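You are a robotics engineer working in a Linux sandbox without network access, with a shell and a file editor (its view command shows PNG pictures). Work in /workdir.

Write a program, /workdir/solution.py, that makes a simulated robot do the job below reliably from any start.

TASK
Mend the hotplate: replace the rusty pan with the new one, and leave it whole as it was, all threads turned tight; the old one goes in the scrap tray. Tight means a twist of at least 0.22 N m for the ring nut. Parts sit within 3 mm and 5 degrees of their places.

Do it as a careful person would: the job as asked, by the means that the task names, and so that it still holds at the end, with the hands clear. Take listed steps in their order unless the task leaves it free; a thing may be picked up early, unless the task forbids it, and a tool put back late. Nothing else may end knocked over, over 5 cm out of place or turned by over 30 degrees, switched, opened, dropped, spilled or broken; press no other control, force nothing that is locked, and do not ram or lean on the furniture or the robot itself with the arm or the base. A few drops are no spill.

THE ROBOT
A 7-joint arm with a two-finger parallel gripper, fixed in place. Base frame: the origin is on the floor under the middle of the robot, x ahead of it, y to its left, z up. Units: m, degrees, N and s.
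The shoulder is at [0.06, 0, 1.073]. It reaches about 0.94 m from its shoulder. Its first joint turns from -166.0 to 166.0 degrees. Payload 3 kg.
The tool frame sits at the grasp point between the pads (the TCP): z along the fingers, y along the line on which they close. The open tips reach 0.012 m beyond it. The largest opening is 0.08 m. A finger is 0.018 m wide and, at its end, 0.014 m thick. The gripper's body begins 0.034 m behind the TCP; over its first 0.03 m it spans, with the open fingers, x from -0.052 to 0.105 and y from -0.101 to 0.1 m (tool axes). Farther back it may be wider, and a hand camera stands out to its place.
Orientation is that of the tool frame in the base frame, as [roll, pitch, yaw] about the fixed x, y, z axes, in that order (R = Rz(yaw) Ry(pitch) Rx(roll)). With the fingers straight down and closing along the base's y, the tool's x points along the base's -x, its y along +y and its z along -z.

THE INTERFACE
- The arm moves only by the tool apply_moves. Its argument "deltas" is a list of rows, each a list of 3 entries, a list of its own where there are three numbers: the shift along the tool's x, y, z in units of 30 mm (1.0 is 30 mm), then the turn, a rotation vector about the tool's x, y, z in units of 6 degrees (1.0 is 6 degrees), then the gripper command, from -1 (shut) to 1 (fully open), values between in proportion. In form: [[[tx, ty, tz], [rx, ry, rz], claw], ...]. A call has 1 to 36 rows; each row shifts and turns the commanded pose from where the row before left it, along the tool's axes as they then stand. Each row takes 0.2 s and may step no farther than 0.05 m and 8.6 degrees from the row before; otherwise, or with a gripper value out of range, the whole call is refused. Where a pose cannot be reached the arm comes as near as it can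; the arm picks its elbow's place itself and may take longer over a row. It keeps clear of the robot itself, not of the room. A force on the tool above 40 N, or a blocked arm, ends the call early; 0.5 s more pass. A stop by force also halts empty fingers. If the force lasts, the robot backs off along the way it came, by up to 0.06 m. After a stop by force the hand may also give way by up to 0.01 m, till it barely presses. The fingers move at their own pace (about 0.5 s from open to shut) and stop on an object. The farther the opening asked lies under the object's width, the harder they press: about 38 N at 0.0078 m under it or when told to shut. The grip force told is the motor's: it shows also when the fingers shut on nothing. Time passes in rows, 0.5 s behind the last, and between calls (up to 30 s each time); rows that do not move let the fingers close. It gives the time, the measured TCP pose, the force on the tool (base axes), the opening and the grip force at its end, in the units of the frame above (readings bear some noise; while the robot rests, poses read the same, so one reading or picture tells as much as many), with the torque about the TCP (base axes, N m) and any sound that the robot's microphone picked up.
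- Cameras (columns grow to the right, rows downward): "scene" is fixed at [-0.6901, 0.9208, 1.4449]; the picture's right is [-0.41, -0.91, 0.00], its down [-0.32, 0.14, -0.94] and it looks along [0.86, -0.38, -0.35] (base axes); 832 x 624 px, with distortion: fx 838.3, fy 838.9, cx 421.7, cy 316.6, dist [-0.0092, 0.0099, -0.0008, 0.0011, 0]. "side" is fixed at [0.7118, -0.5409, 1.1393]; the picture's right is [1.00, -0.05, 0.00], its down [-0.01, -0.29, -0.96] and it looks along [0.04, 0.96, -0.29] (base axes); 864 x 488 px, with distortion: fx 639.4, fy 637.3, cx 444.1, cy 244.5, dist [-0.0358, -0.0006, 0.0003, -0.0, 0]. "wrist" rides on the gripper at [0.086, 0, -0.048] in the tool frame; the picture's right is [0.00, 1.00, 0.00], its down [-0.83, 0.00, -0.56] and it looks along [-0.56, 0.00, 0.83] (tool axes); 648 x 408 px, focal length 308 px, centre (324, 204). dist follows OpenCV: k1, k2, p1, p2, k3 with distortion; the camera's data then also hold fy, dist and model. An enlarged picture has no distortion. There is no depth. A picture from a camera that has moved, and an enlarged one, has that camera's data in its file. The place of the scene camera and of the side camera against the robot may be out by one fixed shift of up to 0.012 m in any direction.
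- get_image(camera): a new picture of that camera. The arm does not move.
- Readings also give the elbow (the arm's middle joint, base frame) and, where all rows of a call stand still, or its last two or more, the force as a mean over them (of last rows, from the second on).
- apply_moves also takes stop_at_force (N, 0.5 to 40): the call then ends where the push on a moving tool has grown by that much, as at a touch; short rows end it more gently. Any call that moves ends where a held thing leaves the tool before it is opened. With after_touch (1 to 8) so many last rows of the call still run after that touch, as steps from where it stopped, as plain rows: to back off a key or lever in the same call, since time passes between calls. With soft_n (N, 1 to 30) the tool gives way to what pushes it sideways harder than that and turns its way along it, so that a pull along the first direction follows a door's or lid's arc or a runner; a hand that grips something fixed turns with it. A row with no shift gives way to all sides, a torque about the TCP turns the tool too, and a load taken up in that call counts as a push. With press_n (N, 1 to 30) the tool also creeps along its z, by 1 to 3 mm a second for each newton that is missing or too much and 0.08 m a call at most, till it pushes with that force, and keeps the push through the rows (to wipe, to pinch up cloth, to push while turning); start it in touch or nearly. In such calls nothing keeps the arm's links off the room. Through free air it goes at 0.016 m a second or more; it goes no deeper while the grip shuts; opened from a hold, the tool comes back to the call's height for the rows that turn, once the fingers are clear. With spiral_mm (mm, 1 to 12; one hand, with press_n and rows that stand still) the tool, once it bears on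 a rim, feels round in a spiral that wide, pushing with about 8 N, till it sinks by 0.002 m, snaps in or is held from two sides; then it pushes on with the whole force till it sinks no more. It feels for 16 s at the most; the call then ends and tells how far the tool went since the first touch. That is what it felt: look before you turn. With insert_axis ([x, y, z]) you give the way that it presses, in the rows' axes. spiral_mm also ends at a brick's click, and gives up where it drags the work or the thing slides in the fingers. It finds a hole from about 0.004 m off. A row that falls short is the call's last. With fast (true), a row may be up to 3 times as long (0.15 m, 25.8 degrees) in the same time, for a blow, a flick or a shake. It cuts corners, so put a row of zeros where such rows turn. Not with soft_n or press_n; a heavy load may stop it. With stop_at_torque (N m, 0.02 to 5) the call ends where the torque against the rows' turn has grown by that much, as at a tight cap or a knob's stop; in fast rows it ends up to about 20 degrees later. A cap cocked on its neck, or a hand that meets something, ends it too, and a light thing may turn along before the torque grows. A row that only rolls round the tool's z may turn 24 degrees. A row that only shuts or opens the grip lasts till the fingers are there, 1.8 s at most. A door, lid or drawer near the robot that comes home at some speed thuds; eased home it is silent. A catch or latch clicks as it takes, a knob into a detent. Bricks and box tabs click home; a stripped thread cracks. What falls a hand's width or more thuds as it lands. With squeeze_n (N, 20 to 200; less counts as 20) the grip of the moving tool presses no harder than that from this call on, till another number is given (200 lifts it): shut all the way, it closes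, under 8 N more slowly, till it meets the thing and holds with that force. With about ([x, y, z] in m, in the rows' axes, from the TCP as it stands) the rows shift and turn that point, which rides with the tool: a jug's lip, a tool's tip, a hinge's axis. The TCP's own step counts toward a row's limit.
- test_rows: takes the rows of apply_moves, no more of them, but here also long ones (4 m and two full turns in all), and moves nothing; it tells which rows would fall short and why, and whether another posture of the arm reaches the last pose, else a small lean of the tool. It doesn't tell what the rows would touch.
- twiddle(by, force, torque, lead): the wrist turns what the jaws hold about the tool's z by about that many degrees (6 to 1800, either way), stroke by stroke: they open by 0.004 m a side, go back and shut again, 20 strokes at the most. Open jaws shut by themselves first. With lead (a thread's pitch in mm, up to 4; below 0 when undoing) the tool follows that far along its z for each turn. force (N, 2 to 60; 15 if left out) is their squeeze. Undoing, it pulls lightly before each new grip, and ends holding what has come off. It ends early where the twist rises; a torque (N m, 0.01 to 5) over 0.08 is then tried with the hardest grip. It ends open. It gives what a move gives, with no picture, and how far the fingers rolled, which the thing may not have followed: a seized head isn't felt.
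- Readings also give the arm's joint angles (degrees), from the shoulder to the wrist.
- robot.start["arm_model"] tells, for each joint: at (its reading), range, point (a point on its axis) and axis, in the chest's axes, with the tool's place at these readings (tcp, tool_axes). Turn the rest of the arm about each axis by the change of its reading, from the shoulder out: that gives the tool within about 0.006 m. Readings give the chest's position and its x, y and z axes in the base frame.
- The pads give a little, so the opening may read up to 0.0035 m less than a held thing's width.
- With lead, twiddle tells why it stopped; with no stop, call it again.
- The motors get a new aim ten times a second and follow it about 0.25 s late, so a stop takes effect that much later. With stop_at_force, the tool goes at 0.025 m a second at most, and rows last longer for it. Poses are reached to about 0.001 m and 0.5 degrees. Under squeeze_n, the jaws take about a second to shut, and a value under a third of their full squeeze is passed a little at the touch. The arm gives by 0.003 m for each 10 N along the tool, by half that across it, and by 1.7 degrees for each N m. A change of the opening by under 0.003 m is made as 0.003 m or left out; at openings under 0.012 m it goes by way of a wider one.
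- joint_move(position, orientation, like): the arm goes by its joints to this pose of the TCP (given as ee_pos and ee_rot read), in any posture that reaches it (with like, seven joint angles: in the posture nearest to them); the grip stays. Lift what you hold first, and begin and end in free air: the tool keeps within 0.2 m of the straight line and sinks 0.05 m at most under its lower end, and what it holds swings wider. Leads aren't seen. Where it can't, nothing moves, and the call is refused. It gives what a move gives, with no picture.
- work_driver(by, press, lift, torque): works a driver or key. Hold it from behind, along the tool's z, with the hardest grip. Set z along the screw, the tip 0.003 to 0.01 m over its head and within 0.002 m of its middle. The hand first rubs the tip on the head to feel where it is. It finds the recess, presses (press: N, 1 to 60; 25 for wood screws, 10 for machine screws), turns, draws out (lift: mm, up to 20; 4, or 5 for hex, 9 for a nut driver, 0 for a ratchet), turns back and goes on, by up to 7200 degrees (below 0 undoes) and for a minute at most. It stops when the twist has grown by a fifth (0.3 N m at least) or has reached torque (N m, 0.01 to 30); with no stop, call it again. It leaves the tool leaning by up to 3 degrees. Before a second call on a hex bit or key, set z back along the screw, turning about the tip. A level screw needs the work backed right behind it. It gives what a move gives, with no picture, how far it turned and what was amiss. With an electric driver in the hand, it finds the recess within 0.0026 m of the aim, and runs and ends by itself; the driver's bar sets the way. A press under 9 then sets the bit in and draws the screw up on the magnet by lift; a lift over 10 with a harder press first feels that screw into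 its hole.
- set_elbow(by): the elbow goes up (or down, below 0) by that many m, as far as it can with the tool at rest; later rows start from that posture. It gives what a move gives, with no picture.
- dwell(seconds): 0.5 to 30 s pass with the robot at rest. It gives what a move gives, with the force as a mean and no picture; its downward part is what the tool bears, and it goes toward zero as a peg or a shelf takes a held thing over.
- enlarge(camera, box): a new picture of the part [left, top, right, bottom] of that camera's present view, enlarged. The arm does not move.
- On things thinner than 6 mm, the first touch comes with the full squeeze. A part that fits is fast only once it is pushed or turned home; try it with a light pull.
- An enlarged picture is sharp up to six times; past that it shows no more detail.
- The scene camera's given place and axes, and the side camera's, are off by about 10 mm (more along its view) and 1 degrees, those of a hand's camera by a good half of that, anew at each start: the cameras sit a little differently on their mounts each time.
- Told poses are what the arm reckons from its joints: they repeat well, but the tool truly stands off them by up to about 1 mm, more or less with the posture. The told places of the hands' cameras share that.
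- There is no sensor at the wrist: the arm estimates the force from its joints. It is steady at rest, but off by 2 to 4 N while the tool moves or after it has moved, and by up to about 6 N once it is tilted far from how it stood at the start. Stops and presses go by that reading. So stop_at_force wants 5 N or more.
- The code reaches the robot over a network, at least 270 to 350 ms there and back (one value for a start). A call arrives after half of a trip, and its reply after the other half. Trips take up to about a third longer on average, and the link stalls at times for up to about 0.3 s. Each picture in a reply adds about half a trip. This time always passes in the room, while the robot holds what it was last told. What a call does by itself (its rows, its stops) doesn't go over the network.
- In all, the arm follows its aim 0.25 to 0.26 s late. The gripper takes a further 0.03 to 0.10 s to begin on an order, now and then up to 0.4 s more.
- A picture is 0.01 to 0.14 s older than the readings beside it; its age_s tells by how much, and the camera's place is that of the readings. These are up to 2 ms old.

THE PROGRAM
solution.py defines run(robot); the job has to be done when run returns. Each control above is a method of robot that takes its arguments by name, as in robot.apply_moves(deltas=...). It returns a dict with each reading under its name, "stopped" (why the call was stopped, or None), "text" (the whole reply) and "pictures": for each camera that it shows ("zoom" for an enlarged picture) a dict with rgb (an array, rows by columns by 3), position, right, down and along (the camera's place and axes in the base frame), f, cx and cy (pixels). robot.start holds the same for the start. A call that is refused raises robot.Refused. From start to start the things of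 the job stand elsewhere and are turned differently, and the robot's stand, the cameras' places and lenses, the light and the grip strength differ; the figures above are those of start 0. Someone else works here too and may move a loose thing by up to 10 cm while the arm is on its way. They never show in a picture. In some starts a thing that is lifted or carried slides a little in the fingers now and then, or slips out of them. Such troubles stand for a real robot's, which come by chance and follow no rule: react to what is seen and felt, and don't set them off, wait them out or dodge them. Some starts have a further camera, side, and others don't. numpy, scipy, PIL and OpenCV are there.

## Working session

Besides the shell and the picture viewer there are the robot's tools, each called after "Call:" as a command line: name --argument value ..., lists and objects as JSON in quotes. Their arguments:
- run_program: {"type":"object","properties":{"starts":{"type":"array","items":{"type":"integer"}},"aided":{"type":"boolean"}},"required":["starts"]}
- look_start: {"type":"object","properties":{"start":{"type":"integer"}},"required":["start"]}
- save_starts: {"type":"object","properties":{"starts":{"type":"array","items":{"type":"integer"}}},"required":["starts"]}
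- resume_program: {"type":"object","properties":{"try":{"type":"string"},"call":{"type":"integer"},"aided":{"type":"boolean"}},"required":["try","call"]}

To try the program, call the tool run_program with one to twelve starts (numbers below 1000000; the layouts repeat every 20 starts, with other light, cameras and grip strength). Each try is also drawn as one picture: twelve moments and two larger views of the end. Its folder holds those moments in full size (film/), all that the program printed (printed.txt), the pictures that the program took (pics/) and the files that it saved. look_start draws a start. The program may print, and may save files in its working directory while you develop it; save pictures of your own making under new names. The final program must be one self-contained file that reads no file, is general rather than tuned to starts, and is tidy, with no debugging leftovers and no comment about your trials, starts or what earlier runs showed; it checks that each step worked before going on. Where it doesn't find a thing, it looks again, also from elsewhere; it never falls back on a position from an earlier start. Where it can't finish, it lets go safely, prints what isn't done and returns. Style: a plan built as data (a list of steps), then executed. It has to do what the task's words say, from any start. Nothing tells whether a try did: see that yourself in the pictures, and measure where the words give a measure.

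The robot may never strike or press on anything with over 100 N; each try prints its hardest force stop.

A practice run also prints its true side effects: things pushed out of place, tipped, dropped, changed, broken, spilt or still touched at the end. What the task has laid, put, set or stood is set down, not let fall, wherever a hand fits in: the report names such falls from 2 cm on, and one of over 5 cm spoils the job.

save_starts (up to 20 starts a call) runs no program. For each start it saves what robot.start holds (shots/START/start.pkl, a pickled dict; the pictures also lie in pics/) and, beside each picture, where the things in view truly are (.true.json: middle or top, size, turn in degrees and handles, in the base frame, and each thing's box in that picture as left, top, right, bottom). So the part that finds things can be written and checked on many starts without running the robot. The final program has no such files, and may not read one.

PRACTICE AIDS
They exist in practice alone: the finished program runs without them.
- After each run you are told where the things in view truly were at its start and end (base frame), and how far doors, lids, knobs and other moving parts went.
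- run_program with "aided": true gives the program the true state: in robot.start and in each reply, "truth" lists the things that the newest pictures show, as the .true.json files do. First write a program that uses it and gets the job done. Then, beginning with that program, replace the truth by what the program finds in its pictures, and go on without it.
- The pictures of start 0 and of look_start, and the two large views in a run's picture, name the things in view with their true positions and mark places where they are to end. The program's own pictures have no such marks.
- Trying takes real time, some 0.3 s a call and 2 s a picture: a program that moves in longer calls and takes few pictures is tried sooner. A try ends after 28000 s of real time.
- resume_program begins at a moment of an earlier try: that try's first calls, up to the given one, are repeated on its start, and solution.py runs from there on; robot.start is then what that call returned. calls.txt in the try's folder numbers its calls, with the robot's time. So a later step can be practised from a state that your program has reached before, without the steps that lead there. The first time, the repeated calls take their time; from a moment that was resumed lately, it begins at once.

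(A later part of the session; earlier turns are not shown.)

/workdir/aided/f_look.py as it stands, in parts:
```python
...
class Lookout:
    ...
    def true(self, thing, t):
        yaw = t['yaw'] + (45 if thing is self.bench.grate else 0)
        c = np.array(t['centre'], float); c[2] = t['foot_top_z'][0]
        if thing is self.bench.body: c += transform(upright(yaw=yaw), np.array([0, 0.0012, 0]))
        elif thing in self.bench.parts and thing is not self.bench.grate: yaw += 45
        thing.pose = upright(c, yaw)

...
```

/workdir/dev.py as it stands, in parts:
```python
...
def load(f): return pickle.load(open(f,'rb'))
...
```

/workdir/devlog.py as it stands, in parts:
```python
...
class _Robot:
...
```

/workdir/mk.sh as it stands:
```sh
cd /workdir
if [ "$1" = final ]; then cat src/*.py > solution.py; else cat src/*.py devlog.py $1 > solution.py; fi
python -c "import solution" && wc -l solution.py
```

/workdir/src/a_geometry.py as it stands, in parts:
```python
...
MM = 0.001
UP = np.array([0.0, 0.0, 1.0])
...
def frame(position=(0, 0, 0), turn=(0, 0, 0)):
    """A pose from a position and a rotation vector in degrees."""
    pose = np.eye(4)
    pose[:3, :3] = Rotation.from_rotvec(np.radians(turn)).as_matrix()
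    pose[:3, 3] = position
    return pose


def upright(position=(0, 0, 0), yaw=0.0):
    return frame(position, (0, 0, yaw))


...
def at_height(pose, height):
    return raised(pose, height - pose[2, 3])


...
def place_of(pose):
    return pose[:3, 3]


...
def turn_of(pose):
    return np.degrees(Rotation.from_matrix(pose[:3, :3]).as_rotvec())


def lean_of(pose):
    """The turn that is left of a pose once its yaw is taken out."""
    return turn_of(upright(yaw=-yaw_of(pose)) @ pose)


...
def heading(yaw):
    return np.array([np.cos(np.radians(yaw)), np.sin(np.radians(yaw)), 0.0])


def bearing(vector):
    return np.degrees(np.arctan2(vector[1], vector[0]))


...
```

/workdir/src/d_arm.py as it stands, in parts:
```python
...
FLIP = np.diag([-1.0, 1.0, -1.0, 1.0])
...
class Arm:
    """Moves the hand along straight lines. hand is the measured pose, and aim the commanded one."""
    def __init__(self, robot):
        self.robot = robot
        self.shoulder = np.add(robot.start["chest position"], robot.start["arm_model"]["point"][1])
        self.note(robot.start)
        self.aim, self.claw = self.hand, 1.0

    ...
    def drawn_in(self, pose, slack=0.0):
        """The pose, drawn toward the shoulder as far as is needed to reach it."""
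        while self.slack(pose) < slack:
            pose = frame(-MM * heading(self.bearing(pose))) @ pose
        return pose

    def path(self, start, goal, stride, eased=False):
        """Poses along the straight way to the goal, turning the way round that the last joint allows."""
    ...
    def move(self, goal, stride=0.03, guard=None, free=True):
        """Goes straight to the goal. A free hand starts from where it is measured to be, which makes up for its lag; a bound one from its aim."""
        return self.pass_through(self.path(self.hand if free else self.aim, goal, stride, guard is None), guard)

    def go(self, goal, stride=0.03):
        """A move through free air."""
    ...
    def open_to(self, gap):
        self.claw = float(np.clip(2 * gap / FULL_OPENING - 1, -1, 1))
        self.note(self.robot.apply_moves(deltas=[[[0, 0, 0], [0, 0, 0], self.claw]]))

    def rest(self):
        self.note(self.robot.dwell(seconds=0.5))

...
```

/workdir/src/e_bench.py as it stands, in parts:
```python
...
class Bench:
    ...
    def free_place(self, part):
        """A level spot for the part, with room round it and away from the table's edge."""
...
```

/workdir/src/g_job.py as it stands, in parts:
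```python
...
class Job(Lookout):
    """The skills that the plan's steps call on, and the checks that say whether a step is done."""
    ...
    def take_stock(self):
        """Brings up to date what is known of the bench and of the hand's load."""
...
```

```bash
cd /workdir; for s in 324 347; do echo == $s; grep -n -B12 -A25 "not carried" runs/045_start$s/log.txt | cut -c1-200; done; python odd.py 045 | cut -c1-200 | head -80
```

```text
== 324
109- 856.6   v56 held flame crown None score 0.95 shown 0.80 at [630.4 350.3 886.6] tilt 0.1 ERR [0.4 0.3 0.6] changed [-0.9  0.   0.2] 0.1
110- 856.6   v56 follow hotplate score 0.88 shown 0.69 at [630.4 350.8 779.2] tilt 0.0 ERR [  1.4   1.8 -13.8]
111- 856.6   lined up tilt 0 roll 0 droop 0.0
112- 862.7   let go, off [-0.4  0.1  0.3]
113- 868.5   v57 follow hotplate score 0.92 shown 0.85 at [630.5 350.6 779.2] tilt 0.0 ERR [  1.5   1.6 -13.8]
114- 868.5   v57 follow flame crown score 0.92 shown 0.92 at [629.8 351.1 839.8] tilt 0.0 ERR [-0.2  0.1  0.8]
115- 875.9   v58 glance tray 0.98/1.00 hotplate 0.91/0.95 grate 0.94/0.74 cap 0.97/1.00 crown 0.89/0.92 nut 0.00/0.13 pan 0.90/1.00 pan 0.98/0.84
116- 875.9 STEP[355] fit burner cap
117- 884.6   v59 follow burner cap score 0.98 shown 1.00 at [701.5 163.9 754.2] tilt 0.0 ERR [-0.5  0.9 -0.8]
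118- 889.8   gripped at tilt 0 roll 121 off [ 0.3 -0.6  0.1]
119- 893.9   taken gap 54.6 force 40.9
120- 898.1   stop[365] apply_moves stopped in row 11: the held thing left the tool; the [-1.4 -1.   0.1] gap 0.0
121: 898.1 TROUBLE in line_up the burner cap was not carried all the way
122- 899.5   v59 LOSE burner cap
123- 917.8   v62 examine burner cap True flat 0.86 at [708.7 214.6 754.1] tilt 0.0 ERR [-1.3 -1.4 -0.9] cpu 0
124- 923.6   v63 glance tray 0.97/1.00 hotplate 0.93/0.95 grate 0.95/0.74 cap 0.97/1.00 crown 0.90/0.92 nut 0.00/0.13 pan 0.90/1.00 pan 0.97/0.84
125- 923.6 STEP[379] fit burner cap
126- 934.6   v64 follow burner cap score 0.85 shown 1.00 at [710.1 217.  754.5] tilt 0.0 ERR [ 0.1  1.  -0.5]
127- 939.7   gripped at tilt 12 roll -75 off [-0.6  0.1 -0.9]
128- 943.9   taken gap 54.6 force 41.1
129- 960.5   v65 held burner cap None score 0.90 shown 0.96 at [627.8 349.3 889.2] tilt 1.1 ERR [-0.2 -0.7 -4.8] changed [ 3.   0.2 -2.8] 1.1
130- 960.5   v65 follow hotplate score 0.90 shown 0.64 at [630.3 350.2 779.2] tilt 0.0 ERR [  1.3   1.2 -13.8]
131- 964.1   v66 held burner cap None score 0.91 shown 0.96 at [630.3 351.1 892.6] tilt 0.3 ERR [ 0.3  0.1 -4.4] changed [-0.2  0.   0.1] 0.3
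132- 964.1   v66 follow hotplate score 0.89 shown 0.62 at [630.5 350.4 779.3] tilt 0.0 ERR [  1.5   1.4 -13.7]
133- 964.1   lined up tilt 13 roll 180 droop 0.0
134- 970.0   let go, off [0.4 0.3 1.5]
135- 975.7   v67 follow hotplate score 0.92 shown 0.80 at [630.3 350.3 779.2] tilt 0.0 ERR [  1.3   1.3 -13.8]
136- 975.7   v67 follow burner cap score 0.93 shown 1.00 at [629.9 351.  851.1] tilt 0.0 ERR [-0.1 -0.  -5.9]
137- 987.6   v68 glance tray 0.97/1.00 hotplate 0.91/0.88 grate 0.95/0.74 cap 0.95/1.00 crown 0.40/0.18 nut 0.00/0.13 pan 0.89/1.00 pan 0.97/0.82
138- 987.6 STEP[409] fit pot grate
139- 995.9   v69 follow pot grate score 0.93 shown 0.99 at [896.6 -45.  769.9] tilt 0.0 ERR [ 0.6 -0.   0.9]
140-1001.1   gripped at tilt 0 roll 3 off [-0.8 -1.9  0.5]
141-1005.0   taken gap 7.8 force 40.7
142-1020.3   v70 held pot grate None score 0.94 shown 0.69 at [630.4 349.9 887.5] tilt 0.1 ERR [ 0.4 -0.1  0.5] changed [ 0.3  0.1 -0.4] 0.4
143-1020.3   v70 follow hotplate score 0.91 shown 0.66 at [630.2 350.4 779.1] tilt 0.0 ERR [  1.2   1.4 -13.9]
144-1020.3   lined up tilt 0 roll -31 droop 0.0
145-1026.2   let go, off [-0.4 -0.6  0.2]
146-1031.9   v71 follow hotplate score 0.85 shown 0.47 at [630.2 350.6 778.7] tilt 0.0 ERR [  1.2   1.6 -14.3]
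== 347
111- 840.3   v58 held flame crown None score 0.93 shown 0.80 at [609.  281.1 884.5] tilt 0.1 ERR [ 0.  -0.9 -0.5] changed [ 1.2 -0.  -0.5] 0.3
112- 840.3   v58 follow hotplate score 0.91 shown 0.73 at [608.  280.3 778.2] tilt 0.0 ERR [  1.    0.3 -14.8]
113- 840.3   lined up tilt 0 roll 1 droop 0.0
114- 846.3   let go, off [-0.2 -0.2 -0. ]
115- 852.0   v59 follow hotplate score 0.90 shown 0.88 at [608.  280.3 778.3] tilt 0.0 ERR [  1.    0.3 -14.7]
116- 852.0   v59 follow flame crown score 0.92 shown 0.91 at [607.3 279.7 838.9] tilt 0.0 ERR [-0.7 -1.3 -0.1]
117- 859.2   v60 glance tray 0.98/1.00 hotplate 0.91/0.95 grate 0.94/0.97 cap 0.97/1.00 crown 0.87/0.92 nut 0.00/0.14 pan 0.90/1.00 pan 0.97/0.82
118- 859.2 STEP[363] fit burner cap
119- 866.8   v61 follow burner cap score 0.98 shown 1.00 at [696.9  49.5 754.4] tilt 0.0 ERR [-0.1 -0.5 -0.6]
120- 871.8   gripped at tilt 0 roll 87 off [-0.2 -0.1  1.1]
121- 875.9   taken gap 54.8 force 31.8
122- 880.4   stop[373] apply_moves stopped in row 13: the held thing left the tool; the [ 1.3  0.9 -0.3] gap 0.0
123: 880.4 TROUBLE in line_up the burner cap was not carried all the way
124- 881.7   v61 LOSE burner cap
125- 899.4   v64 examine burner cap True flat 0.97 at [671.1 125.9 754.6] tilt 0.0 ERR [ 0.1 -1.1 -0.4] cpu 0
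126- 905.1   v65 glance tray 0.98/1.00 hotplate 0.91/0.95 grate 0.94/0.97 cap 0.98/1.00 crown 0.86/0.92 nut 0.00/0.14 pan 0.90/1.00 pan 0.97/0.82
127- 905.1 STEP[387] fit burner cap
128- 914.4   v66 follow burner cap score 0.97 shown 1.00 at [671.4 126.2 754.4] tilt 0.0 ERR [ 0.4 -0.8 -0.6]
129- 919.3   gripped at tilt 12 roll 98 off [ 0.2  0.1 -0. ]
130- 923.5   taken gap 54.5 force 31.8
131- 927.5   stop[398] apply_moves stopped in row 11: the held thing left the tool; the [0.9 0.7 0.9] gap 0.0
132: 927.5 TROUBLE in line_up the burner cap was not carried all the way
133- 928.8   v66 LOSE burner cap
134- 949.9   v69 examine burner cap True flat 0.87 at [689.3 138.2 754.6] tilt 0.0 ERR [-1.7  0.2 -0.4] cpu 0
135- 955.3   v70 glance tray 0.98/1.00 hotplate 0.91/0.95 grate 0.93/0.97 cap 0.98/1.00 crown 0.87/0.92 nut 0.00/0.12 pan 0.89/1.00 pan 0.98/0.82
136- 955.3 STEP[412] fit burner cap
137- 965.5   v71 follow burner cap score 0.83 shown 1.00 at [689.4 140.6 754.9] tilt 0.0 ERR [-1.6  2.6 -0.1]
138- 970.5   gripped at tilt 12 roll -57 off [ 0.5  0.2 -0.3]
139- 974.6   taken gap 54.2 force 32.0
140- 983.3   v72 held burner cap None score 0.84 shown 1.00 at [609.2 275.4 885.7] tilt 0.4 ERR [ 0.2 -1.6 -6.3] changed [ 6.2 -0.1 -5.3] 0.5
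141- 983.3   v72 follow hotplate score 0.90 shown 0.69 at [608.  280.3 778. ] tilt 0.0 ERR [  1.    0.3 -15. ]
142- 986.8   v73 held burner cap None score 0.84 shown 1.00 at [607.5 280.7 891.5] tilt 0.7 ERR [ 0.5 -1.3 -6.5] changed [-0.3 -0.   0.2] 0.4
143- 986.8   v73 follow hotplate score 0.91 shown 0.67 at [607.8 280.4 778.1] tilt 0.0 ERR [  0.8   0.4 -14.9]
144- 986.8   lined up tilt 12 roll -89 droop 0.0
145- 992.7   let go, off [-0.5 -0.4  0.7]
146- 998.4   v74 follow hotplate score 0.91 shown 0.82 at [608.1 280.2 778.2] tilt 0.0 ERR [  1.1   0.2 -14.8]
147- 998.4   v74 follow burner cap score 0.97 shown 1.00 at [606.6 279.1 849.7] tilt 0.0 ERR [ 0.6 -1.9 -7.3]
148-1007.9   v75 glance tray 0.98/1.00 hotplate 0.91/0.88 grate 0.94/0.97 cap 0.94/1.00 crown 0.39/0.17 nut 0.00/0.14 pan 0.90/1.00 pan 0.94/0.82
149-1007.9 STEP[441] fit pot grate
150-1016.2   v76 follow pot grate score 0.94 shown 0.98 at [292.7 623.8 768.8] tilt 0.0 ERR [ 0.7 -1.2 -0.2]
151-1021.3   gripped at tilt 0 roll 22 off [-0.4 -0.4 -0.6]
152-1025.4   taken gap 7.8 force 32.2
153-1039.2   v77 held pot grate None score 0.94 shown 0.70 at [608.6 280.4 886.4] tilt 0.7 ERR [-0.4 -0.6 -0.6] changed [ 0.8 -0.  -0.1] 0.4
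154-1039.2   v77 follow hotplate score 0.92 shown 0.67 at [607.8 280.4 778.6] tilt 0.0 ERR [  0.8   0.4 -14.4]
155-1039.2   lined up tilt 0 roll -30 droop 0.0
156-1045.2   let go, off [ 0.3  0.1 -0.6]
157-1050.8   v78 follow hotplate score 0.84 shown 0.52 at [607.7 280.4 778.5] tilt 0.0 ERR [  0.7   0.4 -14.5]
== 045_start320
 642.4 TROUBLE in put the ring nut does not go down into its place
== 045_start322
 882.1 TROUBLE in put the pot grate does not go down into its place
== 045_start324
 571.7 TROUBLE in put the new pan does not go down into its place
 898.1 stop[365] apply_moves stopped in row 11: the held thing left the tool; the [-1.4 -1. 0.1] gap 0.0
 898.1 TROUBLE in line_up the burner cap was not carried all the way
 899.5 v59 LOSE burner cap
 917.8 v62 examine burner cap True flat 0.86 at [708.7 214.6 754.1] tilt 0.0 ERR [-1.3 -1.4 -0.9] cpu 0
 960.5 v65 held burner cap None score 0.90 shown 0.96 at [627.8 349.3 889.2] tilt 1.1 ERR [-0.2 -0.7 -4.8] changed [ 3. 0.2 -2.8] 1.1
 964.1 v66 held burner cap None score 0.91 shown 0.96 at [630.3 351.1 892.6] tilt 0.3 ERR [ 0.3 0.1 -4.4] changed [-0.2 0. 0.1] 0.3
 975.7 v67 follow burner cap score 0.93 shown 1.00 at [629.9 351. 851.1] tilt 0.0 ERR [-0.1 -0. -5.9]
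== 045_start327
== 045_start329
== 045_start331
 902.5 stop[371] apply_moves stopped in row 1: the force on the tool passed its l [-1.3 0.5 1.5] gap 0.0546
== 045_start332
== 045_start334
 574.5 slanted 0.00 at [449.7 395.5 746.8] tilt 0.3 ERR [ 35.7 -91.5 -8.2]
 574.5 v47 LOSE ring nut
 574.5 TROUBLE in follow the ring nut is not where it should be
 594.0 v50 examine ring nut True flat 0.92 at [413.6 487.5 755.5] tilt 0.0 ERR [-0.4 0.5 0.5] cpu 0
 837.9 stop[367] apply_moves stopped in row 16: the held thing left the tool; the [-0.6 0.7 -0.9] gap 0.0
 837.9 TROUBLE in line_up the burner cap was not carried all the way
 839.2 v63 LOSE burner cap
 855.6 slanted 0.95 at [743.7 290.8 821.8] tilt 21.1 ERR [-0.3 0.8 -1.2]
 855.6 v66 examine burner cap True flat 0.73 at [743.7 290.8 821.8] tilt 21.1 ERR [-0.3 0.8 -1.2] cpu 3
 871.8 slanted 0.98 at [743.4 291. 822.5] tilt 20.8 ERR [-0.6 1. -0.5]
 875.3 slanted 0.96 at [743.5 291. 822.1] tilt 20.9 ERR [-0.5 1. -0.9]
 878.9 slanted 0.96 at [743.6 291.1 822.3] tilt 20.7 ERR [-0.4 1.1 -0.7]
 882.6 slanted 0.96 at [743.6 291.1 822.3] tilt 20.9 ERR [-0.4 1.1 -0.7]
== 045_start335
== 045_start341
 455.9 v31 held ring nut None score 0.91 shown 0.55 at [667.9 55.2 792.3] tilt 4.6 ERR [-0.1 0.2 2.3] changed [-2.6 0.2 1.2] 4.5
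 657.2 slanted 0.81 at [534.8 332.5 826.8] tilt 1.2 ERR [-0.2 -0.5 1.8]
== 045_start345
== 045_start347
 143.2 stop[61] apply_moves stopped in row 2: the held thing left the tool; the [ 0.6 -0.3 -1.4] gap 0.0
 143.2 v18 LOSE pot grate
 147.6 TROUBLE in take the pot grate did not come up with the fingers
 169.6 v21 examine pot grate True flat 0.90 at [609.2 280.7 844. ] tilt 0.0 ERR [ 0.2 -1.3 -0. ] cpu 2
 880.4 stop[373] apply_moves stopped in row 13: the held thing left the tool; the [ 1.3 0.9 -0.3] gap 0.0
 880.4 TROUBLE in line_up the burner cap was not carried all the way
 881.7 v61 LOSE burner cap
 899.4 v64 examine burner cap True flat 0.97 at [671.1 125.9 754.6] tilt 0.0 ERR [ 0.1 -1.1 -0.4] cpu 0
 927.5 stop[398] apply_moves stopped in row 11: the held thing left the tool; the [0.9 0.7 0.9] gap 0.0
 927.5 TROUBLE in line_up the burner cap was not carried all the way
 928.8 v66 LOSE burner cap
 949.9 v69 examine burner cap True flat 0.87 at [689.3 138.2 754.6] tilt 0.0 ERR [-1.7 0.2 -0.4] cpu 0
 983.3 v72 held burner cap None score 0.84 shown 1.00 at [609.2 275.4 885.7] tilt 0.4 ERR [ 0.2 -1.6 -6.3] changed [ 6.2 -0.1 -5.3] 0.5
 986.8 v73 held burner cap None score 0.84 shown 1.00 at [607.5 280.7 891.5] tilt 0.7 ERR [ 0.5 -1.3 -6.5] changed [-0.3 -0. 0.2] 0.4
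```

```bash
cd /workdir; cat dev.py | head -70; python - <<'E'
import cv2,numpy as np
ims=[cv2.imread('runs/045_start324/v%03d.png'%n) for n in (59,61,62,64,65,67)]
ims=[cv2.resize(i,None,fx=1.0,fy=1.0) for i in ims]
cv2.imwrite('/tmp/m.png',np.vstack([np.hstack(ims[:2]),np.hstack(ims[2:4]),np.hstack(ims[4:])]))
E
```

```text
import pickle,glob,sys,time
import numpy as np, cv2
from scipy.spatial.transform import Rotation
def source(names):
    return ''.join(open('/workdir/src/'+n).read() for n in names)
def loadsrc(g,upto='z'):
    import os
    for n in sorted(os.listdir('/workdir/src')):
        if n.endswith('.py') and n[0]<=upto: exec(compile(open('/workdir/src/'+n).read(),n,'exec'),g)
def rdir(i): return '/workdir/runs/%s_start%d'%('010' if i<10 else '011',i)
def load(f): return pickle.load(open(f,'rb'))
FLIP=np.diag([-1.,1,-1,1])
def handof(d):
    T=np.eye(4); T[:3,:3]=Rotation.from_euler('xyz',d['ee_rot'],degrees=True).as_matrix(); T[:3,3]=d['ee_pos']; return T@FLIP
def camof(d):
    T=np.eye(4); T[:3,:3]=np.array([d['right'],d['down'],d['along']]).T; T[:3,3]=d['position']
    u,_,v=np.linalg.svd(T[:3,:3]); T[:3,:3]=u@v; return T
NOM=np.eye(4); NOM[:3,:3]=Rotation.from_euler('xyz',[-34.25,0,90],degrees=True).as_matrix(); NOM[:3,3]=[0.086,0,-0.0475]; NOM=FLIP@NOM
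def truth(i):
    T={}
    for f in glob.glob(rdir(i)+'/*.pkl'):
        for t in load(f)['truth'] or []:
            if 'centre' in t: T[t['name']]=t
    return T
def draw(g,eye,view,which=None,scale=2,reach=2):
    im=cv2.resize(np.uint8(view.image[:,:,::-1].clip(0,255)),None,fx=scale,fy=scale,interpolation=cv2.INTER_CUBIC)
    sc=eye.scene(view)
    for t in which or sc:
        if t not in sc: continue
        for loc,px,n,s in eye.matches(view,t,reach):
            p0=view.project(g['transform'](sc[t],loc)); o=np.linalg.norm(px-p0,axis=1)
            for p,oo,ss in zip(p0,o,s):
                col=(0,255,0) if oo<0.4*reach and ss>0.15 else (0,255,255) if oo<0.7*reach and ss>0.15 else (0,0,255)
                cv2.circle(im,tuple(np.int32(((p+0.5)*scale-0.5)*16)),18,col,-1,cv2.LINE_AA,4)
    return im
def montage(ims,cols,out,w=None):
    h0,w0=ims[0].shape[:2]
    ims=[cv2.resize(i,(w or w0,int(h0*(w or w0)/w0)),interpolation=cv2.INTER_AREA) for i in ims]
    while len(ims)%cols: ims.append(np.zeros_like(ims[0]))
    cv2.imwrite(out,np.vstack([np.hstack(ims[i:i+cols]) for i in range(0,len(ims),cols)]))
class FakeRobot:
    def __init__(s,i): s.start=load('/workdir/shots/%d/start.pkl'%i)
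def true_pose(g,t):
    return g['upright']((t['centre'][0],t['centre'][1],t['foot_top_z'][0]),t['yaw'])
def state(g,run,n,start=None,before=True):
    """A Job set up as it was when picture n of the run was taken."""
    d=load('%s/v%03d.pkl'%(run,n)); d['rgb']=cv2.imread('%s/v%03d.png'%(run,n))[:,:,::-1]
    J=g['Job'](FakeRobot(int(run.split('start')[1])%20)); b=J.bench
    for t in [*b.things,b.table,b.backdrop]: t.pose=d['poses'][t.name]
    b.table.half=d['table']; J.eye.mount=d['mount']; names={t.name:t for t in b.things}
    J.held=names.get(d['held']); J.hold=d['hold']; J.lost={names[k]:v for k,v in d['lost'].items()}
    J.view=g['View'](d,d['hand'],d['gap'],[(J.held,J.hold)]*bool(J.held),d.get('gains',1.0)); J.gains=d.get('gains',np.ones(3)); J.arm.hand=J.arm.aim=d['hand']; J.arm.gap=d['gap']
    return J,d,names
def crop(g,J,thing,size=70,scale=4,which=None,view=None,bare=False):
    v=view or J.view; im=draw(g,J.eye,v,which or [thing],scale) if not bare else cv2.resize(np.uint8(v.image[:,:,::-1].clip(0,255)),None,fx=scale,fy=scale,interpolation=cv2.INTER_CUBIC)
    c=v.project(g['transform'](J.eye.scene(v)[thing],thing.height/2*g['UP']))*scale
    return cv2.getRectSubPix(im,(2*size*scale,2*size*scale),tuple(map(float,c)))
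```

View /tmp/m.png

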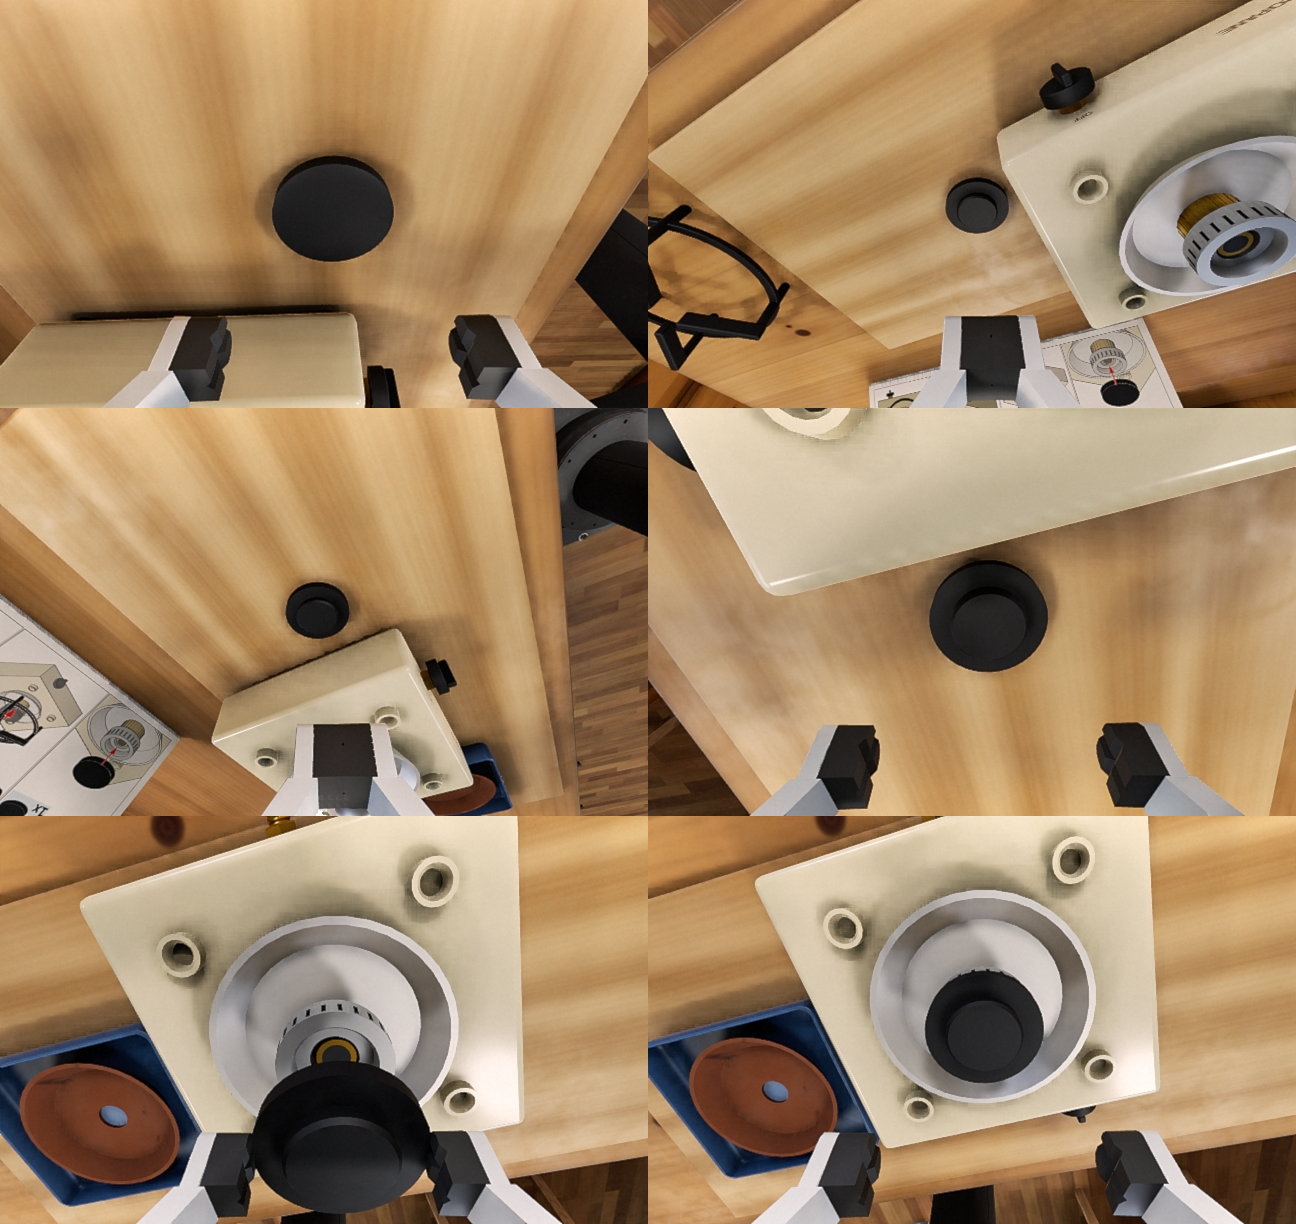

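```bash
cd /workdir; grep -h "TROUBLE" runs/03[6-9]*/log.txt runs/04*/log.txt | sed 's/^ *[0-9.]* //' | sort | uniq -c | sort -rn; ls runs | grep -c "^03[6-9]\|^04"; ls runs/045_start324 | head -30; cat start0/pics/000_side.json | head -30; cat start0/pics/*.true.json 2>/dev/null | head -5
```

```text
     24 TROUBLE in take_stock the flame crown is nowhere to be seen
      6 TROUBLE in line_up the arm was stopped on its way
      4 TROUBLE in line_up the burner cap was not carried all the way
      3 TROUBLE in follow the flame crown is not where it should be
      2 TROUBLE in take the flame crown did not come up with the fingers
      2 TROUBLE in put the ring nut does not go down into its place
      2 TROUBLE in put the new pan does not go down into its place
      2 TROUBLE in look the arm was stopped on its way
      2 TROUBLE in line_up something near the hand has been moved
      2 TROUBLE in follow the ring nut is not where it should be
      1 TROUBLE in take_stock the new pan is nowhere to be seen
      1 TROUBLE in take the ring nut did not come up with the fingers
      1 TROUBLE in take the pot grate did not come up with the fingers
      1 TROUBLE in take the new pan did not come up with the fingers
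      1 TROUBLE in put the pot grate does not go down into its place
      1 TROUBLE in put the burner cap slipped out
      1 TROUBLE in line_up the rusty pan was not carried all the way
      1 TROUBLE in line_up the pot grate was not carried all the way
      1 TROUBLE in line_up the flame crown was not carried all the way
      1 TROUBLE in follow the pot grate is not where it should be
      1 TROUBLE in close_in something near the hand has been moved
40
calls.txt
film
film.png
log.txt
pics
printed.txt
solution.py
v001.pkl
v001.png
v002.pkl
v002.png
v003.pkl
v003.png
v004.pkl
v004.png
v005.pkl
v005.png
v006.pkl
v006.png
v007.pkl
v007.png
v008.pkl
v008.png
v009.pkl
v009.png
v010.pkl
v010.png
v011.pkl
v011.png
v012.pkl
{"position": [0.7118, -0.5409, 1.1393], "right": [0.999, -0.0451, 0.0], "down": [-0.0129, -0.2851, -0.9584], "along": [0.0432, 0.9574, -0.2854], "f": 639.4, "cx": 444.1, "cy": 244.5, "fy": 637.3, "dist": [-0.0358, -0.0006, 0.0003, -0.0, 0], "model": "radial", "age_s": 0.046}
```

View /workdir/start0/pics/000_side.png

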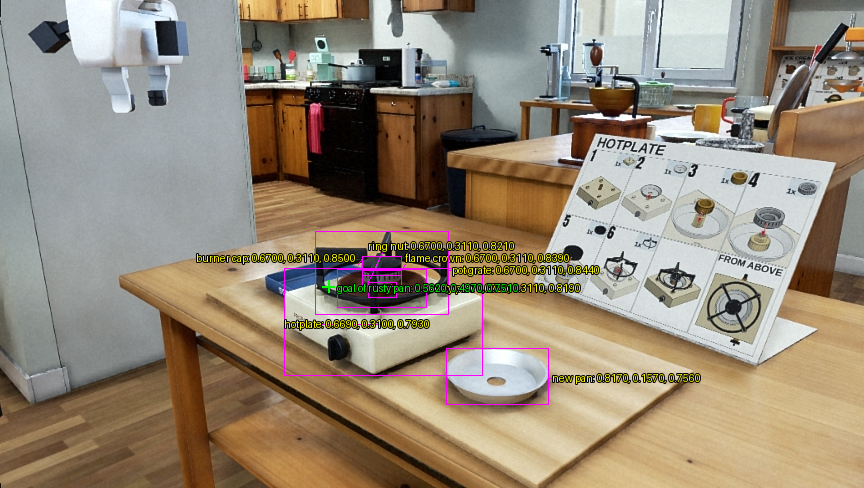

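```bash
cd /workdir; cat > /tmp/exp.py <<'E'

def run(robot):
    robot=_Robot(robot); arm=Arm(robot)
    arm.open_to(0.055)
    arm.go(upright((0.55,0.0,1.05),0)); arm.rest()
    robot.get_image(camera='side')
    robot.enlarge(camera='side',box=[150,50,350,230])
    arm.go(upright((0.55,0.0,1.05),90)); arm.rest()
    robot.enlarge(camera='side',box=[150,50,350,230])
    # the table's free stretch
    spot=np.array([0.80,0.0,0.0])
    for lean in (20,30,40,50,60,70,-15,-25,-35,-45):
        yaw=180 if lean<0 else 0
        yaw=90+25 if lean>0 else -90+25
        pose=upright(spot+0.86*UP,yaw)@frame(turn=(0,lean,0))
        arm.go(at_height(pose,0.92)); arm.go(at_height(pose,0.84))
        ok=arm.move(at_height(pose,0.745),guard=6)
        print(lean,ok,place_of(arm.hand)/MM,lean_of(arm.hand),arm.joints)
        if lean in (50,-35): robot.get_image(camera='side')
        arm.go(at_height(pose,0.92))
E
./mk.sh /tmp/exp.py; python - <<'E'
import json,glob
for f in glob.glob('/workdir/shots/0/pics/*side*.true.json')+glob.glob('/workdir/shots/0/*side*.true.json'):
    for t in json.load(open(f)): print(t)
E
grep survey runs/*start0/log.txt runs/*start20/log.txt runs/*start200/log.txt runs/*start320/log.txt | cut -c1-300
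```

```text
1589 solution.py
time_s
things
runs/014_start0/log.txt:0 STEP survey None
runs/015_start0/log.txt:0 STEP survey None
runs/016_start0/log.txt:0 STEP survey None
runs/022_start0/log.txt:  61.3 survey: mount [ 4.3 -0.6 -2.5] body at [669.4 311.  778. ] tilt 0.0 ERR [  0.4   1.  -15. ] board at [712.  336.9 740.5] tilt 0.0 table [598. 185.]
runs/045_start320/log.txt:  74.8 survey: gains [101.2  95.3  91.9] mount [ 3.3  0.6 -0.7] body at [669.9 310.4 778.2] tilt 0.0 ERR [  0.9   0.4 -14.8] board at [711.  338.  740.7] tilt 0.0 table [599. 186.]grep: runs/*start20/log.txt: No such file or directory
grep: runs/*start200/log.txt: No such file or directory
```

```bash
cd /workdir; cat > /tmp/exp.py <<'E'

def run(robot):
    robot=_Robot(robot); J=Job(robot); arm=J.arm; b=J.bench
    arm.open_to(0.055)
    home=arm.hand
    arm.go(upright((0.55,0.0,1.05),0)); arm.rest()
    robot.enlarge(camera='side',box=[200,50,400,230])
    arm.go(upright((0.55,0.0,1.05),90)); arm.rest()
    robot.enlarge(camera='side',box=[200,50,400,230])
    arm.go(home)
    J.take_stock()
    arm.open_to(0.055)
    spot=place_of(b.free_place(b.grate).pose()); print('spot',spot/MM)
    for lean in (20,30,40,50,60,70,-15,-25,-35,-45):
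        yaw=arm.bearing(upright(spot))+(180 if lean>0 else 0)
        pose=upright(spot,yaw)@frame(turn=(0,lean,0))
        arm.go(at_height(pose,0.95)); arm.go(at_height(pose,0.85))
        ok=arm.move(at_height(pose,0.735),guard=6)
        print(lean,ok,(place_of(arm.hand)-spot)/MM,lean_of(arm.hand),arm.joints)
        if lean in (50,-35): robot.get_image(camera='side')
        arm.go(at_height(pose,0.95))
E
./mk.sh /tmp/exp.py
```

```text
1590 solution.py
```

Call:
run_program --starts '[0]' --aided true

```text
start 0: the program crashed; ended at 192 s after 79 calls; force stops 0; side effects: none; picture: runs/046_start0/film.png
truly, at the start (base frame, m): hotplate middle [0.669, 0.31, 0.793], turned -49.0 degrees; new pan middle [0.817, 0.157, 0.756], turned -93.0 degrees; flame crown middle [0.67, 0.311, 0.839], turned -49.0 degrees; burner cap middle [0.67, 0.311, 0.85], turned -49.0 degrees; pot grate middle [0.67, 0.311, 0.844], turned -49.0 degrees; ring nut middle [0.67, 0.311, 0.821], turned -49.0 degrees; rusty pan middle [0.67, 0.311, 0.819], turned -49.0 degrees; scrap tray top [0.562, 0.497, 0.751], turned -48.0 degrees
truly, at the end (base frame, m): hotplate middle [0.669, 0.31, 0.793], turned -49.0 degrees; new pan middle [0.817, 0.157, 0.756], turned -93.0 degrees; flame crown middle [0.67, 0.311, 0.839], turned -49.0 degrees; burner cap middle [0.67, 0.311, 0.85], turned -49.0 degrees; pot grate middle [0.67, 0.311, 0.844], turned -49.0 degrees; ring nut middle [0.67, 0.311, 0.821], turned -49.0 degrees; rusty pan middle [0.67, 0.311, 0.819], turned -49.0 degrees; scrap tray middle [0.562, 0.497, 0.759], turned -48.0 degrees
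spot [400.9 675.  734.4]
20 False [ 0.6 -0.3 14.7] [ 0.  19.8  0. ] [29.4, 69.5, 42.0, 81.2, -69.2, 33.5, -143.6]
30 False [-1.  -1.  15.4] [-0.  29.5  0. ] [30.5, 67.3, 36.2, 84.2, -82.2, 20.9, -129.4]
40 False [-0.1  0.2 15.5] [ 0. 40. -0.] [33.0, 67.0, 31.1, 81.4, -108.4, 12.1, -102.1]
50 False [-0.8 -1.5 15. ] [-0.  49.9  0. ] [27.9, 70.2, 39.0, 81.2, -142.9, 16.3, -75.8]
Traceback (most recent call last):
  File "solution.py", line 1589, in run
    if lean in (50,-35): robot.get_image(camera='side')
                         ~~~~~~~~~~~~~~~^^^^^^^^^^^^^^^
  File "solution.py", line 1514, in call
    _S['truth'] = {t['name']: t for t in out.get('truth') or [] if 'centre' in t}; _S['pic'] = out['pictures']['wrist']
                                                                                               ~~~~~~~~~~~~~~~^^^^^^^^^
KeyError: 'wrist'
```

```bash
cd /workdir; sed -i "s/robot.get_image(camera='side')/robot._r.get_image(camera='side')/; s/(20,30,40,50,60,70,-15,-25,-35,-45)/(55,60,65,70,75,80,-20,-25,-30,-35,-45)/; s/(50,-35)/(60,-35)/" /tmp/exp.py; ./mk.sh /tmp/exp.py; ls runs/046_start0/pics | head -5; python - <<'E'
import cv2,numpy as np,glob
f=sorted(glob.glob('/workdir/runs/046_start0/pics/*zoom*.png'));print(f)
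cv2.imwrite('/tmp/m.png',np.hstack([cv2.imread(x) for x in f]))
E
```

```text
1590 solution.py
000_scene.json
000_scene.png
000_side.json
000_side.png
000_wrist.json
['/workdir/runs/046_start0/pics/005_zoom.png', '/workdir/runs/046_start0/pics/009_zoom.png']
```

Call:
run_program --starts '[0]' --aided true

```text
start 0: the program crashed; ended at 184 s after 80 calls; force stops 0; side effects: none; picture: runs/047_start0/film.png
truly, at the start (base frame, m): hotplate middle [0.669, 0.31, 0.793], turned -49.0 degrees; new pan middle [0.817, 0.157, 0.756], turned -93.0 degrees; flame crown middle [0.67, 0.311, 0.839], turned -49.0 degrees; burner cap middle [0.67, 0.311, 0.85], turned -49.0 degrees; pot grate middle [0.67, 0.311, 0.844], turned -49.0 degrees; ring nut middle [0.67, 0.311, 0.821], turned -49.0 degrees; rusty pan middle [0.67, 0.311, 0.819], turned -49.0 degrees; scrap tray top [0.562, 0.497, 0.751], turned -48.0 degrees
truly, at the end (base frame, m): hotplate middle [0.669, 0.31, 0.793], turned -49.0 degrees; new pan middle [0.817, 0.157, 0.756], turned -93.0 degrees; flame crown middle [0.67, 0.311, 0.839], turned -49.0 degrees; burner cap middle [0.67, 0.311, 0.85], turned -49.0 degrees; pot grate middle [0.67, 0.311, 0.844], turned -49.0 degrees; ring nut middle [0.67, 0.311, 0.821], turned -49.0 degrees; rusty pan middle [0.67, 0.311, 0.819], turned -49.0 degrees; scrap tray top [0.562, 0.497, 0.751], turned -48.0 degrees; scrap tray middle [0.562, 0.497, 0.759], turned -48.0 degrees
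spot [400.2 674.2 734.5]
55 False [ 0.3 -0.4 16.8] [-0.2 54.8 -0. ] [20.2, 76.2, 49.2, 84.1, -154.4, 22.7, -76.1]
60 False [ 0.   0.2 26.6] [ 0.4 59.3 -0. ] [8.1, 92.3, 65.3, 88.2, -162.7, 30.3, -93.4]
65 True [ 0.6  1.  98.1] [-0.3 64.1  0. ] [0.5, 99.0, 75.9, 96.1, -163.9, 35.5, -104.4]
Traceback (most recent call last):
  File "solution.py", line 1586, in run
    arm.go(at_height(pose,0.95)); arm.go(at_height(pose,0.85))
                                  ~~~~~~^^^^^^^^^^^^^^^^^^^^^^
  File "solution.py", line 662, in go
    raise Trouble("the arm did not get where it was sent")
<run_path>.Trouble: the arm did not get where it was sent
```

View /tmp/m.png

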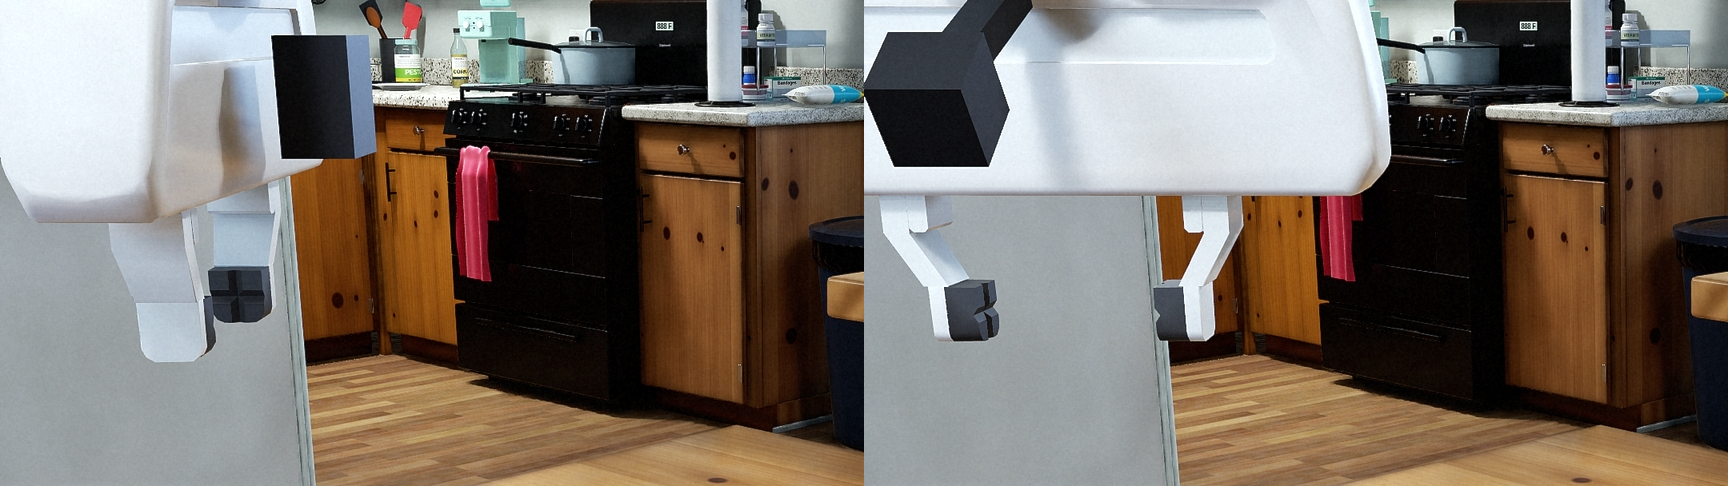

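```bash
cd /workdir; cat > /tmp/exp.py <<'E'

def run(robot):
    robot=_Robot(robot); J=Job(robot); arm=J.arm; b=J.bench
    print(robot.start['arm_model'])
    arm.open_to(0.055)
    def rows(way):
        steps = [inv(before @ FLIP) @ after @ FLIP for before, after in zip(way, way[1:])]
        return [[list(place_of(step) / 0.03), list(turn_of(step) / 6), 0.4] for step in steps]
    az=-25
    first=True
    for dist in (0.45,0.55,0.65,0.75):
        spot=np.array([*arm.shoulder[:2],0.78])+dist*heading(az)
        for lean in (58,-36):
            s=''
            for roll in range(-90,181,30):
                pose=upright(spot,az+roll)
                way=[arm.hand]+[p for p in arm.path(arm.hand,pose,0.1)[1:]][::-1][::4][::-1]+[pose@frame(turn=(0,l,0)) for l in np.linspace(0,lean,9)[1:]]
                r=robot.test_rows(deltas=rows(way))
                if first: print(r); first=False
                s+='\n   %d: %s'%(roll,r['text'][:230].replace('\n',' '))
            print(dist,lean,s)
    J.take_stock()
    arm.open_to(0.055)
    spot=place_of(b.free_place(b.grate).pose()); print('spot',spot/MM)
    for lean in (0,-10,-20,-25,-30,-35,-40,-45):
        yaw=arm.bearing(upright(spot))
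        pose=upright(spot,yaw)@frame(turn=(0,lean,0))
        if lean==0: arm.go(arm.drawn_in(at_height(pose,0.95)))
        arm.go(arm.drawn_in(at_height(pose,0.81)))
        ok=arm.move(arm.drawn_in(at_height(pose,0.735)),guard=6)
        print(lean,ok,(place_of(arm.hand)-spot)/MM,lean_of(arm.hand),arm.joints)
        arm.go(arm.drawn_in(at_height(pose,0.81)))
E
./mk.sh /tmp/exp.py
```

```text
1601 solution.py
```

Call:
run_program --starts '[0]' --aided true

```text
start 0: the program ran to its end; ended at 213 s after 160 calls; force stops 0; side effects: none; picture: runs/048_start0/film.png
truly, at the start (base frame, m): hotplate middle [0.669, 0.31, 0.793], turned -49.0 degrees; new pan middle [0.817, 0.157, 0.756], turned -93.0 degrees; flame crown middle [0.67, 0.311, 0.839], turned -49.0 degrees; burner cap middle [0.67, 0.311, 0.85], turned -49.0 degrees; pot grate middle [0.67, 0.311, 0.844], turned -49.0 degrees; ring nut middle [0.67, 0.311, 0.821], turned -49.0 degrees; rusty pan middle [0.67, 0.311, 0.819], turned -49.0 degrees; scrap tray top [0.562, 0.497, 0.751], turned -48.0 degrees
truly, at the end (base frame, m): hotplate middle [0.669, 0.31, 0.793], turned -49.0 degrees; new pan middle [0.817, 0.157, 0.756], turned -93.0 degrees; flame crown middle [0.67, 0.311, 0.839], turned -49.0 degrees; burner cap middle [0.67, 0.311, 0.85], turned -49.0 degrees; pot grate middle [0.67, 0.311, 0.844], turned -49.0 degrees; ring nut middle [0.67, 0.311, 0.821], turned -49.0 degrees; rusty pan middle [0.67, 0.311, 0.819], turned -49.0 degrees; scrap tray middle [0.562, 0.497, 0.759], turned -48.0 degrees
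each
   180: every row is in reach
0.75 58 
   -90: every row is in reach
   -60: would fall short: row 10, 11, 12, 13 (row 10: the arm is stretched; short by 0.001 m and 10.0 degrees; no clear posture reaches the last pose from here)
   -30: would fall short: row 6, 7, 8, 9, 10, 11 (row 6: the arm is stretched; short by 0.0 m and 5.0 degrees; no clear posture reaches the last pose from here)
   0: would fall short: row 5, 6, 7, 8, 9, 10 (row 5: the arm is stretched; short by 0.0 m and 7.0 degrees; no clear posture reaches the last pose from here)
   30: would fall short: row 5, 6, 7, 8, 9, 10 (row 5: the arm is stretched; short by 0.001 m and 5.0 degrees; no clear posture reaches the last pose from here)
   60: would fall short: row 7, 8, 9, 10 (row 7: the arm is stretched; short by 0.002 m and 9.0 degrees; no clear posture reaches the last pose from here)
   90: every row is in reach
   120: every row is in reach
   150: every row is in reach
   180: every row is in reach
0.75 -36 
   -90: every row is in reach
   -60: every row is in reach
   -30: every row is in reach
   0: every row is in reach
   30: every row is in reach
   60: every row is in reach
   90: every row is in reach
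   120: would fall short: row 12, 13 (row 12: the arm is stretched; short by 0.002 m and 4.0 degrees; no clear posture reaches the last pose from here; it does with the tool turned by [2.0, -24.0, -18.0] degrees about the base axes)
   150: would fall short: row 12, 13, 14, 15 (row 12: the arm is stretched; short by 0.0 m and 6.0 degrees; no clear posture reaches the last pose from here)
   180: would fall short: row 12, 13, 14, 15, 16 (row 12: the arm is stretched; short by 0.001 m and 3.0 degrees; no clear posture reaches the last pose from here)
spot [400.1 674.4 734.4]
0 False [-0.3  0.2 12.6] [-0. -0.  0.] [42.0, 70.5, 34.2, 64.1, -39.5, 56.3, 16.2]
-10 False [ 0.2  0.3 13.7] [ -0. -10.   0.] [39.6, 65.4, 31.3, 76.2, -43.4, 39.7, 21.5]
-20 False [ 0.7 -0.8 15. ] [ -0.2 -20.    0. ] [40.4, 62.0, 25.7, 83.7, -49.3, 23.9, 29.4]
-25 False [ 0.  -0.7 15.1] [ -0. -25.   0.] [42.7, 60.7, 20.9, 86.0, -52.3, 15.6, 34.6]
-30 False [-0.2 -0.3 15.3] [ -0.1 -29.8  -0. ] [46.7, 59.8, 14.4, 87.0, -55.5, 7.7, 41.2]
-35 False [-1.1  0.5 15.1] [ -0.2 -35.1  -0. ] [54.4, 59.6, 3.0, 86.9, -58.9, -2.4, 51.2]
-40 False [-1.3 -0.3 24.1] [ -0.1 -40.    0. ] [67.3, 60.2, -14.6, 87.7, -56.0, -14.2, 60.8]
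-45 False [-0.6 -0.2 32.9] [  0.  -44.9  -0. ] [78.0, 63.5, -28.4, 90.0, -44.5, -24.4, 60.9]
```

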